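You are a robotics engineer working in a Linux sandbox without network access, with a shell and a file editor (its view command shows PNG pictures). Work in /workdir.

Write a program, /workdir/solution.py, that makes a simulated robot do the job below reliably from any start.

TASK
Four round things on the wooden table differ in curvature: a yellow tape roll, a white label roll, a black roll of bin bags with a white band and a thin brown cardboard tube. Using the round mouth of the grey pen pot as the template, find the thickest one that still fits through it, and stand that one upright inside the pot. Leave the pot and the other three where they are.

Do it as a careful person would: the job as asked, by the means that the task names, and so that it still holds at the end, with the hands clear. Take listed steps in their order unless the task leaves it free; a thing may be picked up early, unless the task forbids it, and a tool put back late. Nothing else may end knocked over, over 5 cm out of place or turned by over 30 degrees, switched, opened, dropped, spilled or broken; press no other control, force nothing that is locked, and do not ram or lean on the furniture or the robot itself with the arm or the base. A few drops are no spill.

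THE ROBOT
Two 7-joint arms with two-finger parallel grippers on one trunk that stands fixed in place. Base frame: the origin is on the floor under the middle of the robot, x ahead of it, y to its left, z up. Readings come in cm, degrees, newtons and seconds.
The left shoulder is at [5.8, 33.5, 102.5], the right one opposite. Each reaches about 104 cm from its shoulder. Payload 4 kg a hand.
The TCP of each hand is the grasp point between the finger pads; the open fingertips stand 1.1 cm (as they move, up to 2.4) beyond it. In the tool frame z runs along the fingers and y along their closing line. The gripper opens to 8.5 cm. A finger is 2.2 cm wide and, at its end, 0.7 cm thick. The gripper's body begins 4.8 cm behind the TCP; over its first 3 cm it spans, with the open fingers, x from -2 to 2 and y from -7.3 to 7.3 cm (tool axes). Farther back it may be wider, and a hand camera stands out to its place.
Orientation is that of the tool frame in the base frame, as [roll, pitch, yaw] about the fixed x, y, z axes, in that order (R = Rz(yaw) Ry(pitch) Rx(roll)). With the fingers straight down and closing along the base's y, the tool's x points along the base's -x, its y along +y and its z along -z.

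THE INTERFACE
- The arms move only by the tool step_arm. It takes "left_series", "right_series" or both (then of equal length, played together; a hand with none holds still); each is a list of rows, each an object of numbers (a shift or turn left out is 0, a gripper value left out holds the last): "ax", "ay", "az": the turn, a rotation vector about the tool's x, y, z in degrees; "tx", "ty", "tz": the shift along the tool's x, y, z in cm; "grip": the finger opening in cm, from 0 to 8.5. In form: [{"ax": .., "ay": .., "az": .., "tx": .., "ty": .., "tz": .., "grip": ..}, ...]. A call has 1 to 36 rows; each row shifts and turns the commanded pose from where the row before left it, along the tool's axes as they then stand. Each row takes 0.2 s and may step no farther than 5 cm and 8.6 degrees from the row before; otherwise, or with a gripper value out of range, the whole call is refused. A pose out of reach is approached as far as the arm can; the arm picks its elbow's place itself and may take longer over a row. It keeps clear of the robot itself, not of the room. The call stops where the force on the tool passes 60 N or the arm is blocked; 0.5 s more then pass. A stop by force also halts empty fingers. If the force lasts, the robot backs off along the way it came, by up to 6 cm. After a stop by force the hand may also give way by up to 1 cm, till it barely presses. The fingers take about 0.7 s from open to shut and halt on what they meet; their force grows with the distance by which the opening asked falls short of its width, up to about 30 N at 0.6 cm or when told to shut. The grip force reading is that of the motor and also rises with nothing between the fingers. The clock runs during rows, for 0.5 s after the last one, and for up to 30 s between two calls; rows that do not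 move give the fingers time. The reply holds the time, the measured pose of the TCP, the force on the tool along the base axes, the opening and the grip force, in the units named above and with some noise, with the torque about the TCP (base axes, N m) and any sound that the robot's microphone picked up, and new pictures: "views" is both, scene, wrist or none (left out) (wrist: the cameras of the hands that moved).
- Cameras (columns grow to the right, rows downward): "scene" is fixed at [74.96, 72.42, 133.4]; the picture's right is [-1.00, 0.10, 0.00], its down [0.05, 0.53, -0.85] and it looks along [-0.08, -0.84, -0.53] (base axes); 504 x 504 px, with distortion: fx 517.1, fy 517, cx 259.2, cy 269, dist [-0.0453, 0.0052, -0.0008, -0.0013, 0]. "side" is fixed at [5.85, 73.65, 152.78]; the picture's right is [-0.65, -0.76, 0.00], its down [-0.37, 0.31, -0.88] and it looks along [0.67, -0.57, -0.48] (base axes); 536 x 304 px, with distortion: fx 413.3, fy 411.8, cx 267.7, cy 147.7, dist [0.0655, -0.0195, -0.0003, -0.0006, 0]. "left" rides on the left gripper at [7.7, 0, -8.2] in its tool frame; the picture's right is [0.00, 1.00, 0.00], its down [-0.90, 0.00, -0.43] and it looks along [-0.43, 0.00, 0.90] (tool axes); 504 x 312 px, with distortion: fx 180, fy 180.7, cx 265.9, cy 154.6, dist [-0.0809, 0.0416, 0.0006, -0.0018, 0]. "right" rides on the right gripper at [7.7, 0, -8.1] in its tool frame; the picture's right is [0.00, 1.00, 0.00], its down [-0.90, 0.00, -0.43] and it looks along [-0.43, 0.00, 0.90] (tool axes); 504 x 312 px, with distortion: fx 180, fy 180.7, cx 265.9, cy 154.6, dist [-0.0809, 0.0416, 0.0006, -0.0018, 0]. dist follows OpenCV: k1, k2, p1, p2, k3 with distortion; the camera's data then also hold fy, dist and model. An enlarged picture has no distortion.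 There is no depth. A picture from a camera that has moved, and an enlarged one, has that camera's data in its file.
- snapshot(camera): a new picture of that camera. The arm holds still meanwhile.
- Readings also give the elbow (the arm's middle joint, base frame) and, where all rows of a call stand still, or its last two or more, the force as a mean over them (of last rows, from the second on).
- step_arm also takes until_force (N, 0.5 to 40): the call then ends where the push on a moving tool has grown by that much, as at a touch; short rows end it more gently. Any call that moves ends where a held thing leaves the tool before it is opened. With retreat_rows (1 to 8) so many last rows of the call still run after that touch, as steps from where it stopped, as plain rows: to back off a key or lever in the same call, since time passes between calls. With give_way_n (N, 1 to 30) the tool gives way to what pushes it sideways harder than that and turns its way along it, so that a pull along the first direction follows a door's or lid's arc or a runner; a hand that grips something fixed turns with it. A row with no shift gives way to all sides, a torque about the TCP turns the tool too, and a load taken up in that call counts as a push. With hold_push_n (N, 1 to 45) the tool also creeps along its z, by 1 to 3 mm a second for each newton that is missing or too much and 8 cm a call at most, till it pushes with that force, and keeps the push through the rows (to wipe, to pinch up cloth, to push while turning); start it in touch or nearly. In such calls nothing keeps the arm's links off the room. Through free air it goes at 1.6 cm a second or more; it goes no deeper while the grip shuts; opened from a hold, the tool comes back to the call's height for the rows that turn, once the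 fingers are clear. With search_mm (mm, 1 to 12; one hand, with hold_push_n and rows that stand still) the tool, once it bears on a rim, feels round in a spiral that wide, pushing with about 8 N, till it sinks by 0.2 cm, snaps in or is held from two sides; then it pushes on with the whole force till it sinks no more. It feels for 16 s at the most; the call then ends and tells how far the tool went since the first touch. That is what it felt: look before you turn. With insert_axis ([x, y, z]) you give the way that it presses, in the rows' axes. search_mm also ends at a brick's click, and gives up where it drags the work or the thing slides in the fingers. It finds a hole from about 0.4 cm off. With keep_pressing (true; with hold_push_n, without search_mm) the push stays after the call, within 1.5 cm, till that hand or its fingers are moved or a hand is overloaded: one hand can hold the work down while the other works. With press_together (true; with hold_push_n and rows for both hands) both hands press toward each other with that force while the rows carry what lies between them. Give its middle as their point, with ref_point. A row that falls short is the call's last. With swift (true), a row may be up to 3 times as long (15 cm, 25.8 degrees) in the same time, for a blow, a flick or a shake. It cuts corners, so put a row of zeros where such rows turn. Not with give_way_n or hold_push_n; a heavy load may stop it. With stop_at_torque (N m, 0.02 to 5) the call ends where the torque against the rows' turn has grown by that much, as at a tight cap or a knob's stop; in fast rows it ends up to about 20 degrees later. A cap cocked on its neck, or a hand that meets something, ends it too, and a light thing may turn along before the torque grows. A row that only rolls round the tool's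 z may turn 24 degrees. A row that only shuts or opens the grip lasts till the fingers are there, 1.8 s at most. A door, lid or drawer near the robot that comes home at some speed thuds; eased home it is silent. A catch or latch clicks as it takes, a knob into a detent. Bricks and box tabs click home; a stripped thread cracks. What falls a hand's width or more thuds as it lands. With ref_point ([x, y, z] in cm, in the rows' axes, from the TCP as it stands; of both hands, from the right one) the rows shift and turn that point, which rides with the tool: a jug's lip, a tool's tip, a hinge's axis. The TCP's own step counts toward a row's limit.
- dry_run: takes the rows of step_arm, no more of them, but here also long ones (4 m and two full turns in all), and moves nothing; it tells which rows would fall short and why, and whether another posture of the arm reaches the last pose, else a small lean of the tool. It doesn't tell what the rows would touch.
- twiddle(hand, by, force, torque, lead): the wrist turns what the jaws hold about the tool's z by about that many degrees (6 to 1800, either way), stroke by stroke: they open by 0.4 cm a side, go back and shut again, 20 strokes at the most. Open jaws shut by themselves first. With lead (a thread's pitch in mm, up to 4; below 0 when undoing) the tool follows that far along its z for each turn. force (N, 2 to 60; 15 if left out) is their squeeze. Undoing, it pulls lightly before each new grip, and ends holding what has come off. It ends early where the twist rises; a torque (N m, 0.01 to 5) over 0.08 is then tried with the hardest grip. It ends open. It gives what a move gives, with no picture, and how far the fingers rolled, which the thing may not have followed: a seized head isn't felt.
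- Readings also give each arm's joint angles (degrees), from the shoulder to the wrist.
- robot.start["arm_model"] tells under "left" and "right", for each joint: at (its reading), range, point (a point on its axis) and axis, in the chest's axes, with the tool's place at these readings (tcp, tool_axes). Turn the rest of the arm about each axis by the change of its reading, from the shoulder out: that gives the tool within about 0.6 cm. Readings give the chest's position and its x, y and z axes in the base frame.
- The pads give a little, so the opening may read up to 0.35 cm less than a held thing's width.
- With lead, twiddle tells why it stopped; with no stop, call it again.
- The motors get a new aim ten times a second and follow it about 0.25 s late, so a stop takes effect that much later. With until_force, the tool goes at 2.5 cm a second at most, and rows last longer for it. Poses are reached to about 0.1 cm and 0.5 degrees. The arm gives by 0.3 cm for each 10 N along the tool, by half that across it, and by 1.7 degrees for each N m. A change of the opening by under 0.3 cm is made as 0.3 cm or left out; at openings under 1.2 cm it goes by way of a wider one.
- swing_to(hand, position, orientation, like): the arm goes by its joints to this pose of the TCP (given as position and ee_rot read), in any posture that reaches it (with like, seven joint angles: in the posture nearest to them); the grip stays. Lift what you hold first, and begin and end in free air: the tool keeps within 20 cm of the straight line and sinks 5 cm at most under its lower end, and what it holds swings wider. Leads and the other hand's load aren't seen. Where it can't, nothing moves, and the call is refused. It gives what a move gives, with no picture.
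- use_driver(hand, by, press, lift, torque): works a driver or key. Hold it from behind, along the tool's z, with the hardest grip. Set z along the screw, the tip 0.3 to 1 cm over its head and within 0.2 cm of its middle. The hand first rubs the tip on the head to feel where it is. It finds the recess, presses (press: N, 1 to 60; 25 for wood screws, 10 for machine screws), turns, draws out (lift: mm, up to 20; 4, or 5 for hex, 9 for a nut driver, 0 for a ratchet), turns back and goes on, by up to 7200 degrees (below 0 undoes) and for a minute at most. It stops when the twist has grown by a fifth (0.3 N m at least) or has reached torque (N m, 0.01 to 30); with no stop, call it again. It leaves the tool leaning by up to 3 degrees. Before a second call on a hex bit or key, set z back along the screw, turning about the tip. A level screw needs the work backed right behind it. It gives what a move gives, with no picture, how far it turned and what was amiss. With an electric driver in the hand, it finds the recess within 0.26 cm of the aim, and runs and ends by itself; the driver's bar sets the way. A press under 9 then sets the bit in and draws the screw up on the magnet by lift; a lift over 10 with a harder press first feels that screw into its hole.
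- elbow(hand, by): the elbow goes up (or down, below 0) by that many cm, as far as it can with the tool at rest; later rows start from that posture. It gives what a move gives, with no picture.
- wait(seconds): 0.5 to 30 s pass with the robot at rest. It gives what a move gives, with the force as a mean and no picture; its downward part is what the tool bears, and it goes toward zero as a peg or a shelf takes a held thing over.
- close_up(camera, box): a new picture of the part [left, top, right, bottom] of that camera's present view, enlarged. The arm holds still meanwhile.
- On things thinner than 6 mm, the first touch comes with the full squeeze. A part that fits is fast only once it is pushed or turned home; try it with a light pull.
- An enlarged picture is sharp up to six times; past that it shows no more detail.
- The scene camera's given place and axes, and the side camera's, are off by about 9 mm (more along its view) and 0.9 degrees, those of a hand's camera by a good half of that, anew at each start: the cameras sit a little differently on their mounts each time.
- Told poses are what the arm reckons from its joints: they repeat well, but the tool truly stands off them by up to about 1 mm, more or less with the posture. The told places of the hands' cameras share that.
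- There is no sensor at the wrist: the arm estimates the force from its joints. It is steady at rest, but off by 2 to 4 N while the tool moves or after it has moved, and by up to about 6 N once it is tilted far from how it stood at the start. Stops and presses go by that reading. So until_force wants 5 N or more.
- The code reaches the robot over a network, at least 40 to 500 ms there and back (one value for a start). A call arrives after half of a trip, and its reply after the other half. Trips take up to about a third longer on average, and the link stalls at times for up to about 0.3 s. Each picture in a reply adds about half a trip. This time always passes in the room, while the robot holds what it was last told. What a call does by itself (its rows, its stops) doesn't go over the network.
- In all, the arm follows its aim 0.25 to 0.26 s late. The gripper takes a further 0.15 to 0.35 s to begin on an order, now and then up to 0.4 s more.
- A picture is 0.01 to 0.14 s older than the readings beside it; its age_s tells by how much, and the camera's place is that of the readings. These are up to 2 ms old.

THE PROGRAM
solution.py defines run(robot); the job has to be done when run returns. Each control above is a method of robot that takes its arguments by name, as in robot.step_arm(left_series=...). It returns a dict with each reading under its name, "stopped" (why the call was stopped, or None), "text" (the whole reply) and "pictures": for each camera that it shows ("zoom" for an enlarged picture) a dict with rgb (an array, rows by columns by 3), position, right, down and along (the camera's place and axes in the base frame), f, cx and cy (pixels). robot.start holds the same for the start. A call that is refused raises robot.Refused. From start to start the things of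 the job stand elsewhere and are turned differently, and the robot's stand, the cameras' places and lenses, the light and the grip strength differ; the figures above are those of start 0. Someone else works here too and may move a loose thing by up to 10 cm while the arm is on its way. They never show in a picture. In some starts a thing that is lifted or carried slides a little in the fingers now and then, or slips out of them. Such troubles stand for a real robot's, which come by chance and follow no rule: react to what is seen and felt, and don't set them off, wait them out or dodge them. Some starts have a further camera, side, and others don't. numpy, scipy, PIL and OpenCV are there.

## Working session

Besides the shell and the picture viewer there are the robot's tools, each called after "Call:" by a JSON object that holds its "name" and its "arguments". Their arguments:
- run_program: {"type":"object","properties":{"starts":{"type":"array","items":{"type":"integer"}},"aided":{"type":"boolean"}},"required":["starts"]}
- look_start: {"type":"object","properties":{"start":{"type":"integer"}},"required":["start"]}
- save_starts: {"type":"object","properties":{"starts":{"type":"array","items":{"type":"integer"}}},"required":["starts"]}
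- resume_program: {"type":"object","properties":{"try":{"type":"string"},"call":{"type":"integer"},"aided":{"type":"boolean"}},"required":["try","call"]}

Start 0 reads:
t: 0.0
left_position: [47.84, 25.74, 103.29]
left_ee_rot: [-179.9, 0.0, 180.0]
left_contact_force: [0.0, 0.0, 0.0]
left_ft_torque: [0.0, 0.0, 0.0]
left_width: 8.53
left_grip_force: 0.1
left_joint angles: [-24.6, 24.3, -50.7, 87.6, 19.0, 77.1, 152.2]
left_elbow: [21.01, 40.7, 141.01]
right_position: [50.55, -19.91, 105.54]
right_ee_rot: [-180.0, 0.0, 179.8]
right_contact_force: [0.0, 0.0, 0.0]
right_ft_torque: [0.0, 0.0, 0.0]
right_width: 8.53
right_grip_force: 0.2
right_joint angles: [-16.5, 31.5, -57.3, 76.5, 26.2, 85.6, 141.2]
right_elbow: [26.4, -39.91, 138.59]
chest position: [0.0, 0.0, 102.47]
chest axes: [[1.0, -0.0004, 0.0], [0.0004, 1.0, 0.0], [0.0, 0.0, 1.0]]
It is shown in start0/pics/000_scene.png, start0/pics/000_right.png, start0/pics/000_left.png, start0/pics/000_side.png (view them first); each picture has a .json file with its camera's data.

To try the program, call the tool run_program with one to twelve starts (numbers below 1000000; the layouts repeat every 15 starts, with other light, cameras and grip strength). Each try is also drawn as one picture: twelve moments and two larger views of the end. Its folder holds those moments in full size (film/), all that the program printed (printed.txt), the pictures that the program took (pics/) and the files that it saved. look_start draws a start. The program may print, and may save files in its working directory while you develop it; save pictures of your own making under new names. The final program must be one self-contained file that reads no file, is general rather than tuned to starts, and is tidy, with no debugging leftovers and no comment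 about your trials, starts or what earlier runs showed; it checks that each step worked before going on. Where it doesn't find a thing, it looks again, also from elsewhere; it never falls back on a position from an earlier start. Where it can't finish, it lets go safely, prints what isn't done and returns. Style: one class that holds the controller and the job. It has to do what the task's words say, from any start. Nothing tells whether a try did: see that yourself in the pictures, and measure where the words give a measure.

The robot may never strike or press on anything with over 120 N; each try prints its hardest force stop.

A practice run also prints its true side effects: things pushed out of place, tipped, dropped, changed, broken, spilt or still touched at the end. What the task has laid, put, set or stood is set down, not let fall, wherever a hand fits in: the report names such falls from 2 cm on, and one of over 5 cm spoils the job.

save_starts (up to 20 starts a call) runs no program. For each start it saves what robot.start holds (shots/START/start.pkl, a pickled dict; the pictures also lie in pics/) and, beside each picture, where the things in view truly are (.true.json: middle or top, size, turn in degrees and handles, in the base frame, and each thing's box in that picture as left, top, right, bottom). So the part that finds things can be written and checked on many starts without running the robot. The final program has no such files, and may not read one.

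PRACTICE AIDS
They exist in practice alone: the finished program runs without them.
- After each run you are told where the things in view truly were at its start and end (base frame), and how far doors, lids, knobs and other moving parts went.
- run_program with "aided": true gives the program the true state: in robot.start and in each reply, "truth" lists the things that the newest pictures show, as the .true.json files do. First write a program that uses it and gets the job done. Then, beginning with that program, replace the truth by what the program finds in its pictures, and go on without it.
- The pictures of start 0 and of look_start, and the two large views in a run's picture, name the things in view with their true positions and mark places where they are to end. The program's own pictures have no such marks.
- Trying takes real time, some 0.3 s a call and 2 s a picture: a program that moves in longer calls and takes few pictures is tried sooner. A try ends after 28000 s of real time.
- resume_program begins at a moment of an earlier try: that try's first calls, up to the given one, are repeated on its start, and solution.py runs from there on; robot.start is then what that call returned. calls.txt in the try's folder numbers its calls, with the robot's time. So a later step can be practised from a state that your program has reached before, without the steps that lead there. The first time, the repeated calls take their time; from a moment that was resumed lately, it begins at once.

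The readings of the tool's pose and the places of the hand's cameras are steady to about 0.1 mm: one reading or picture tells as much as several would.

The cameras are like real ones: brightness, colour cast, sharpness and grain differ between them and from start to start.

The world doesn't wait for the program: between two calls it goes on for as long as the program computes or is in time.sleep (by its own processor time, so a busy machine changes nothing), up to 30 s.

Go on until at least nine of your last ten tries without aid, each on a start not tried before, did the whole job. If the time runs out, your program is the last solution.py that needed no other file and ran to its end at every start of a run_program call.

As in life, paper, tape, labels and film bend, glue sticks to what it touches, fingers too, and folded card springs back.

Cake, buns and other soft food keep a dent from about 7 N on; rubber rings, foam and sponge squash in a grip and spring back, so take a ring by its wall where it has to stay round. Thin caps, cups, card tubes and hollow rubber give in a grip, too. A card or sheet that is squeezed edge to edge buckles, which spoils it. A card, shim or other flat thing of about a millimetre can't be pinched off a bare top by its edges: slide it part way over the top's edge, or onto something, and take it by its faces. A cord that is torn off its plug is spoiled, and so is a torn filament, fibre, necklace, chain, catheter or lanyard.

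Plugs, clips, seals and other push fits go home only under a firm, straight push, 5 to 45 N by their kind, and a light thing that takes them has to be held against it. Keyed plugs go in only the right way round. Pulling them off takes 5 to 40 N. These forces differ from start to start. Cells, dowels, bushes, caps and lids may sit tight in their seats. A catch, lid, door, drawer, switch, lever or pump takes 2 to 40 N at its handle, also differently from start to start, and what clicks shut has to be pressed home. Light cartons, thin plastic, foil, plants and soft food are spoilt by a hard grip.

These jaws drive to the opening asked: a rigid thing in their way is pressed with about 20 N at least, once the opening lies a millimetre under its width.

```bash
cd /workdir; ls -laR . | head -50; cat start0/pics/*.json; nproc; free -g; python3 -c "import cv2, scipy, numpy; print(cv2.__version__, scipy.__version__, numpy.__version__)"; pip list 2>/dev/null
```

```text
.:
total 16
drwxr-xr-x  4 agent agent 4096 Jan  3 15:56 .
drwxr-xr-x 22 root  root  4096 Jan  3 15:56 ..
drwxr-xr-x  2 agent agent 4096 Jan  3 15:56 pics
drwxr-xr-x  3 agent agent 4096 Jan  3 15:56 start0

./pics:
total 8
drwxr-xr-x 2 agent agent 4096 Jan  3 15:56 .
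drwxr-xr-x 4 agent agent 4096 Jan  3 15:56 ..

./start0:
total 12
drwxr-xr-x 3 agent agent 4096 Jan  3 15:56 .
drwxr-xr-x 4 agent agent 4096 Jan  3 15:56 ..
drwxr-xr-x 2 agent agent 4096 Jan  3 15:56 pics

./start0/pics:
total 984
drwxr-xr-x 2 agent agent   4096 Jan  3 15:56 .
drwxr-xr-x 3 agent agent   4096 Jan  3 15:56 ..
-rw-r--r-- 1 agent agent    273 Jan  1  1970 000_left.json
-rw-r--r-- 1 agent agent 213541 Jan  1  1970 000_left.png
-rw-r--r-- 1 agent agent    273 Jan  1  1970 000_right.json
-rw-r--r-- 1 agent agent 226420 Jan  1  1970 000_right.png
-rw-r--r-- 1 agent agent    275 Jan  1  1970 000_scene.json
-rw-r--r-- 1 agent agent 340896 Jan  1  1970 000_scene.png
-rw-r--r-- 1 agent agent    275 Jan  1  1970 000_side.json
-rw-r--r-- 1 agent agent 189570 Jan  1  1970 000_side.png
{"position": [40.05, 25.76, 111.53], "right": [0.0015, 1.0, -0.0015], "down": [0.9028, -0.0007, 0.4301], "along": [0.4301, -0.002, -0.9028], "f": 180.0, "cx": 265.9, "cy": 154.6, "fy": 180.7, "dist": [-0.0809, 0.0416, 0.0006, -0.0018, 0], "model": "radial", "age_s": 0.021}{"position": [42.89, -19.8, 113.68], "right": [0.0037, 1.0, -0.0008], "down": [0.9023, -0.003, 0.4311], "along": [0.4311, -0.0023, -0.9023], "f": 180.0, "cx": 265.9, "cy": 154.6, "fy": 180.7, "dist": [-0.0809, 0.0416, 0.0006, -0.0018, 0], "model": "radial", "age_s": 0.053}{"position": [74.96, 72.42, 133.4], "right": [-0.9954, 0.0957, 0.0], "down": [0.0512, 0.5322, -0.8451], "along": [-0.0809, -0.8412, -0.5347], "f": 517.1, "cx": 259.2, "cy": 269.0, "fy": 517.0, "dist": [-0.0453, 0.0052, -0.0008, -0.0013, 0], "model": "radial", "age_s": 0.073}{"position": [5.85, 73.65, 152.78], "right": [-0.6507, -0.7593, 0.0], "down": [-0.3666, 0.3141, -0.8758], "along": [0.665, -0.5699, -0.4828], "f": 413.3, "cx": 267.7, "cy": 147.7, "fy":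 411.8, "dist": [0.0655, -0.0195, -0.0003, -0.0006, 0], "model": "radial", "age_s": 0.092}2
               total        used        free      shared  buff/cache   available
Mem:               3           0           3           0           0           3
Swap:              0           0           0
4.12.0 1.16.1 2.3.5
```

View /workdir/start0/pics/000_scene.png

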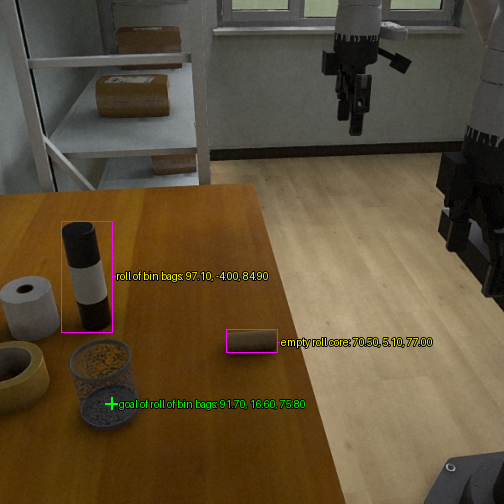

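View /workdir/start0/pics/000_right.png

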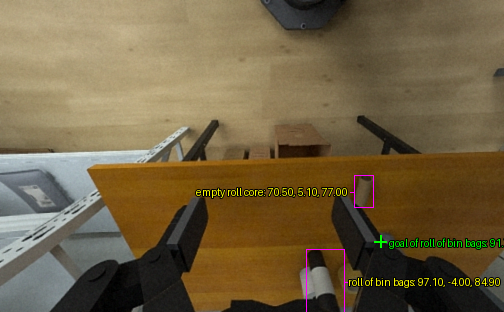

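View /workdir/start0/pics/000_left.png

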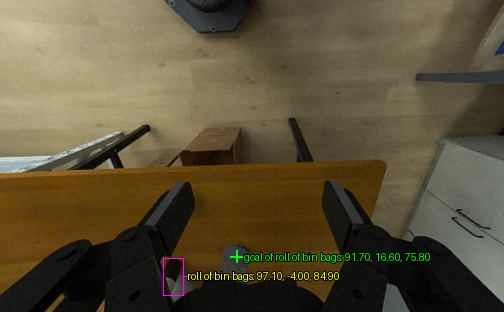

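View /workdir/start0/pics/000_side.png

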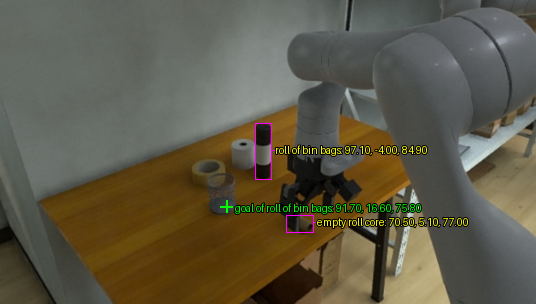

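Call:
{"name": "save_starts", "arguments": {"starts": [0,1,2,3,4,5,6,7,8,9,10,11,12,13,14]}}

```text
shots/0: start.pkl, pics/000_scene.true.json, pics/000_right.true.json, pics/000_left.true.json, pics/000_side.true.json
shots/1: start.pkl, pics/000_scene.true.json, pics/000_right.true.json, pics/000_left.true.json, pics/000_side.true.json
shots/2: start.pkl, pics/000_scene.true.json, pics/000_right.true.json, pics/000_left.true.json, pics/000_side.true.json
shots/3: start.pkl, pics/000_scene.true.json, pics/000_right.true.json, pics/000_left.true.json, pics/000_side.true.json
shots/4: start.pkl, pics/000_scene.true.json, pics/000_right.true.json, pics/000_left.true.json, pics/000_side.true.json
shots/5: start.pkl, pics/000_scene.true.json, pics/000_right.true.json, pics/000_left.true.json, pics/000_side.true.json
shots/6: start.pkl, pics/000_scene.true.json, pics/000_right.true.json, pics/000_left.true.json, pics/000_side.true.json
shots/7: start.pkl, pics/000_scene.true.json, pics/000_right.true.json, pics/000_left.true.json, pics/000_side.true.json
shots/8: start.pkl, pics/000_scene.true.json, pics/000_right.true.json, pics/000_left.true.json, pics/000_side.true.json
shots/9: start.pkl, pics/000_scene.true.json, pics/000_right.true.json, pics/000_left.true.json, pics/000_side.true.json
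shots/10: start.pkl, pics/000_scene.true.json, pics/000_right.true.json, pics/000_left.true.json, pics/000_side.true.json
shots/11: start.pkl, pics/000_scene.true.json, pics/000_right.true.json, pics/000_left.true.json, pics/000_side.true.json
shots/12: start.pkl, pics/000_scene.true.json, pics/000_right.true.json, pics/000_left.true.json, pics/000_side.true.json
shots/13: start.pkl, pics/000_scene.true.json, pics/000_right.true.json, pics/000_left.true.json, pics/000_side.true.json
shots/14: start.pkl, pics/000_scene.true.json, pics/000_right.true.json, pics/000_left.true.json, pics/000_side.true.json
```

```bash
cd /workdir; ls shots/0 shots/0/pics; for f in shots/0/pics/*.true.json; do echo $f; cat $f; echo; done; python3 -c "
import pickle
s=pickle.load(open('shots/0/start.pkl','rb'))
for k,v in s.items():
    if k=='pictures':
        for c,p in v.items(): print(c,{a:(b.shape if a=='rgb' else b) for a,b in p.items()})
    else: print(k,repr(v))
"
```

```text
shots/0:
pics
start.pkl

shots/0/pics:
000_left.json
000_left.png
000_left.true.json
000_right.json
000_right.png
000_right.true.json
000_scene.json
000_scene.png
000_scene.true.json
000_side.json
000_side.png
000_side.true.json
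shots/0/pics/000_left.true.json
{"time_s": 0.0, "things": [{"name": "roll of bin bags", "centre": [97.1, -4.0, 84.9], "size": [5.2, 5.2, 19.0], "yaw": 26.0, "tilt": 0, "foot_top_z": [75.4, 94.4], "box": [163, 258, 183, 295]}, {"name": "pen pot", "top": [91.7, 16.6, 75.8], "size": [5.5, 5.5], "yaw": 88.0}, {"name": "empty roll core", "centre": [70.5, 5.1, 77.0], "size": [3.1, 3.1, 8.0], "yaw": -88.0, "tilt": 90, "foot_top_z": [75.2, 78.7]}]}
shots/0/pics/000_right.true.json
{"time_s": 0.0, "things": [{"name": "roll of bin bags", "centre": [97.1, -4.0, 84.9], "size": [5.2, 5.2, 19.0], "yaw": 26.0, "tilt": 0, "foot_top_z": [75.4, 94.4], "box": [306, 249, 344, 320]}, {"name": "pen pot", "top": [91.7, 16.6, 75.8], "size": [5.5, 5.5], "yaw": 88.0}, {"name": "empty roll core", "centre": [70.5, 5.1, 77.0], "size": [3.1, 3.1, 8.0], "yaw": -88.0, "tilt": 90, "foot_top_z": [75.2, 78.7], "box": [354, 175, 373, 207]}]}
shots/0/pics/000_scene.true.json
{"time_s": 0.0, "things": [{"name": "roll of bin bags", "centre": [97.1, -4.0, 84.9], "size": [5.2, 5.2, 19.0], "yaw": 26.0, "tilt": 0, "foot_top_z": [75.4, 94.4], "box": [61, 221, 112, 332]}, {"name": "pen pot", "top": [91.7, 16.6, 75.8], "size": [5.5, 5.5], "yaw": 88.0}, {"name": "empty roll core", "centre": [70.5, 5.1, 77.0], "size": [3.1, 3.1, 8.0], "yaw": -88.0, "tilt": 90, "foot_top_z": [75.2, 78.7], "box": [226, 329, 277, 352]}]}
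shots/0/pics/000_side.true.json
{"time_s": 0.0, "things": [{"name": "roll of bin bags", "centre": [97.1, -4.0, 84.9], "size": [5.2, 5.2, 19.0], "yaw": 26.0, "tilt": 0, "foot_top_z": [75.4, 94.4], "box": [255, 123, 271, 179]}, {"name": "pen pot", "top": [91.7, 16.6, 75.8], "size": [5.5, 5.5], "yaw": 88.0}, {"name": "empty roll core", "centre": [70.5, 5.1, 77.0], "size": [3.1, 3.1, 8.0], "yaw": -88.0, "tilt": 90, "foot_top_z": [75.2, 78.7], "box": [286, 215, 313, 232]}]}
stopped None
text 't: 0.0\nleft_position: [47.84, 25.74, 103.29]\nleft_ee_rot: [-179.9, 0.0, 180.0]\nleft_contact_force: [0.0, 0.0, 0.0]\nleft_ft_torque: [0.0, 0.0, 0.0]\nleft_width: 8.53\nleft_grip_force: 0.1\nleft_joint angles: [-24.6, 24.3, -50.7, 87.6, 19.0, 77.1, 152.2]\nleft_elbow: [21.01, 40.7, 141.01]\nright_position: [50.55, -19.91, 105.54]\nright_ee_rot: [-180.0, 0.0, 179.8]\nright_contact_force: [0.0, 0.0, 0.0]\nright_ft_torque: [0.0, 0.0, 0.0]\nright_width: 8.53\nright_grip_force: 0.2\nright_joint angles: [-16.5, 31.5, -57.3, 76.5, 26.2, 85.6, 141.2]\nright_elbow: [26.4, -39.91, 138.59]\nchest position: [0.0, 0.0, 102.47]\nchest axes: [[1.0, -0.0004, 0.0], [0.0004, 1.0, 0.0], [0.0, 0.0, 1.0]]'
t 0.0
left_position [47.84, 25.74, 103.29]
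left_ee_rot [-179.9, 0.0, 180.0]
left_contact_force [0.0, 0.0, 0.0]
left_ft_torque [0.0, 0.0, 0.0]
left_width 8.53
left_grip_force 0.1
left_joint angles [-24.6, 24.3, -50.7, 87.6, 19.0, 77.1, 152.2]
left_elbow [21.01, 40.7, 141.01]
right_position [50.55, -19.91, 105.54]
right_ee_rot [-180.0, 0.0, 179.8]
right_contact_force [0.0, 0.0, 0.0]
right_ft_torque [0.0, 0.0, 0.0]
right_width 8.53
right_grip_force 0.2
right_joint angles [-16.5, 31.5, -57.3, 76.5, 26.2, 85.6, 141.2]
right_elbow [26.4, -39.91, 138.59]
chest position [0.0, 0.0, 102.47]
chest axes [[1.0, -0.0004, 0.0], [0.0004, 1.0, 0.0], [0.0, 0.0, 1.0]]
scene {'position': array([ 74.96,  72.42, 133.4 ]), 'right': array([-0.9954,  0.0957,  0.    ]), 'down': array([ 0.0512,  0.5322, -0.8451]), 'along': array([-0.0809, -0.8412, -0.5347]), 'f': 517.1, 'cx': 259.2, 'cy': 269.0, 'fy': 517.0, 'dist': array([-0.0453,  0.0052, -0.0008, -0.0013,  0.    ]), 'model': 'radial', 'age_s': 0.073, 'rgb': (504, 504, 3)}
right {'position': array([ 42.89, -19.8 , 113.68]), 'right': array([ 3.7e-03,  1.0e+00, -8.0e-04]), 'down': array([ 0.9023, -0.003 ,  0.4311]), 'along': array([ 0.4311, -0.0023, -0.9023]), 'f': 180.0, 'cx': 265.9, 'cy': 154.6, 'fy': 180.7, 'dist': array([-0.0809,  0.0416,  0.0006, -0.0018,  0.    ]), 'model': 'radial', 'age_s': 0.053, 'rgb': (312, 504, 3)}
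left {'position': array([ 40.05,  25.76, 111.53]), 'right': array([ 0.0015,  1.    , -0.0015]), 'down': array([ 9.028e-01, -7.000e-04,  4.301e-01]), 'along': array([ 0.4301, -0.002 , -0.9028]), 'f': 180.0, 'cx': 265.9, 'cy': 154.6, 'fy': 180.7, 'dist': array([-0.0809,  0.0416,  0.0006, -0.0018,  0.    ]), 'model': 'radial', 'age_s': 0.021, 'rgb': (312, 504, 3)}
side {'position': array([  5.85,  73.65, 152.78]), 'right': array([-0.6507, -0.7593,  0.    ]), 'down': array([-0.3666,  0.3141, -0.8758]), 'along': array([ 0.665 , -0.5699, -0.4828]), 'f': 413.3, 'cx': 267.7, 'cy': 147.7, 'fy': 411.8, 'dist': array([ 0.0655, -0.0195, -0.0003, -0.0006,  0.    ]), 'model': 'radial', 'age_s': 0.092, 'rgb': (304, 536, 3)}
arm_model {'left': {'at': [-24.57, 24.26, -50.66, 87.64, 18.96, 77.15, 152.17], 'range': [[-175.0, 175.0], [-126.0, 126.0], [-175.0, 175.0], [2.0, 145.0], [-175.0, 175.0], [-117.0, 117.0], [-175.0, 175.0]], 'point': [[6.0, 33.0, -12.84], [5.78, 33.49, 0.0], [13.37, 37.66, 19.18], [20.99, 40.7, 38.56], [38.72, 30.65, 34.13], [47.84, 25.81, 31.77], [47.82, 25.78, 15.02]], 'axis': [[0.0, 0.0, -1.0], [-0.4158, 0.9094, 0.0], [0.3736, 0.1708, 0.9117], [0.3776, 0.8698, -0.3177], [0.8619, -0.4555, -0.2226], [0.467, 0.8842, -0.0011], [-0.0006, -0.0009, -1.0]], 'slides': [False, False, False, False, False, False, False], 'tcp': [47.81, 25.77, 0.82], 'tool_axes': [[-1.0, 0.0002, 0.0006], [0.0002, 1.0, -0.0009], [-0.0006, -0.0009, -1.0]]}, 'right': {'at': [-16.54, 31.54, -57.28, 76.53, 26.2, 85.6, 141.24], 'range': [[-175.0, 175.0], [-126.0, 126.0], [-175.0, 175.0], [2.0, 145.0], [-175.0, 175.0], [-117.0, 117.0], [-175.0, 175.0]], 'point': [[6.0, -33.0, -12.84], [5.85, -33.52, 0.0], [16.22, -37.26, 17.93], [26.43, -39.93, 36.14], [42.33, -26.51, 34.83], [50.57, -19.91, 34.02],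 [50.57, -19.89, 17.27]], 'axis': [[0.0, 0.0, 1.0], [0.2848, 0.9586, 0.0], [-0.5015, 0.149, -0.8523], [-0.5334, 0.7223, 0.4401], [-0.7792, -0.622, 0.0765], [-0.6239, 0.7815, -0.0002], [-0.0003, 0.0, 1.0]], 'slides': [False, False, False, False, False, False, False], 'tcp': [50.57, -19.89, 3.07], 'tool_axes': [[-1.0, 0.0027, -0.0003], [0.0027, 1.0, 0.0], [0.0003, 0.0, -1.0]]}}
```

```bash
cd /workdir; mkdir -p dev; cat > dev/mont.py <<'E'
import pickle,numpy as np,cv2
for cam,cols in (('scene',3),('side',3),('left',3),('right',3)):
    ims=[]
    for i in range(15):
        s=pickle.load(open(f'shots/{i}/start.pkl','rb'))
        p=s['pictures'].get(cam)
        im=np.zeros((504,640,3),np.uint8) if cam=='scene' else np.zeros((320,540,3),np.uint8)
        if p is not None:
            r=p['rgb'];h,w=min(r.shape[0],im.shape[0]),min(r.shape[1],im.shape[1]);im[:h,:w]=r[:h,:w]
            if cam=='scene':print(i,r.shape,p['position'],p['along'],p['f'],s['left_position'],s['right_position'],s['chest position'])
        cv2.putText(im,str(i),(5,25),0,1,(255,0,0),2)
        ims.append(im)
    rows=[np.hstack(ims[i:i+cols]) for i in range(0,15,cols)]
    if cam=='scene':
        cv2.imwrite(f'dev/m_{cam}a.png',np.vstack(rows[:3])[...,::-1])
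        cv2.imwrite(f'dev/m_{cam}b.png',np.vstack(rows[3:])[...,::-1])
    else: cv2.imwrite(f'dev/m_{cam}.png',np.vstack(rows)[...,::-1])
E
python3 dev/mont.py
```

```text
0 (504, 504, 3) [ 74.96  72.42 133.4 ] [-0.0809 -0.8412 -0.5347] 517.1 [47.84, 25.74, 103.29] [50.55, -19.91, 105.54] [0.0, 0.0, 102.47]
1 (504, 504, 3) [112.44 -52.2  112.66] [-0.6177  0.7058 -0.3469] 591.7 [52.67, 33.96, 100.86] [53.32, -10.3, 98.09] [0.01, -0.0, 102.48]
2 (504, 504, 3) [  7.57 -90.91 148.98] [ 0.5809  0.6643 -0.4705] 676.5 [42.74, 16.89, 105.81] [47.46, -26.53, 107.72] [-0.01, -0.01, 102.49]
3 (504, 504, 3) [107.98  65.08 108.26] [-0.6428 -0.7306 -0.2303] 659.5 [47.03, 27.2, 102.41] [52.87, -12.56, 100.08] [-0.01, -0.0, 102.48]
4 (504, 504, 3) [ -5.05 -83.28 118.85] [ 0.5292  0.8134 -0.2416] 602.4 [35.51, 69.94, 101.11] [45.32, -7.85, 106.77] [0.0, 0.02, 102.48]
5 (504, 504, 3) [ 94.85 -58.01 105.88] [-0.3863  0.9018 -0.1935] 444.9 [52.34, 40.23, 101.78] [37.19, -5.29, 103.43] [-0.02, -0.0, 102.48]
6 (504, 504, 3) [113.98  49.38 103.86] [-0.643  -0.7527 -0.1416] 558.4 [52.37, 14.39, 99.98] [52.31, -34.57, 102.2] [0.0, -0.01, 102.46]
7 (504, 504, 3) [102.72 -55.28 136.11] [-0.4279  0.6602 -0.6173] 517.1 [49.01, 23.62, 107.26] [43.58, -14.66, 104.76] [0.02, 0.01, 102.48]
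8 (504, 504, 3) [ 72.78 -76.91 124.05] [-0.0548  0.8894 -0.4538] 576.6 [49.38, 22.73, 99.05] [50.24, -20.66, 98.15] [0.0, 0.0, 102.47]
9 (504, 504, 3) [ 97.02  62.89 109.72] [-0.4109 -0.8882 -0.2057] 506.2 [44.26, 12.47, 108.15] [46.36, -28.5, 102.88] [-0.0, -0.01, 102.49]
10 (504, 504, 3) [134.06  75.61 112.73] [-0.7758 -0.5994 -0.1972] 398.0 [31.8, 56.48, 106.18] [50.83, -19.15, 102.08] [0.01, 0.01, 102.49]
11 (504, 504, 3) [ 15.09 -76.84 105.33] [ 0.4878  0.8527 -0.187 ] 676.5 [53.84, 7.41, 103.87] [50.45, -37.31, 103.93] [-0.0, -0.0, 102.48]
12 (504, 504, 3) [ 26.34  59.89 121.22] [ 0.5356 -0.7917 -0.2938] 654.3 [42.88, 16.57, 107.1] [50.47, -20.3, 103.38] [-0.01, 0.01, 102.48]
13 (504, 504, 3) [130.04  50.03 113.15] [-0.6836 -0.6841 -0.2543] 506.6 [51.76, 16.28, 103.72] [45.75, -29.36, 107.82] [0.0, 0.0, 102.49]
14 (504, 504, 3) [ -5.49 -57.17 105.3 ] [ 0.911   0.3815 -0.1567] 640.6 [54.04, 6.07, 108.09] [54.67, -51.72, 98.76] [-0.01, 0.01, 102.47]
```

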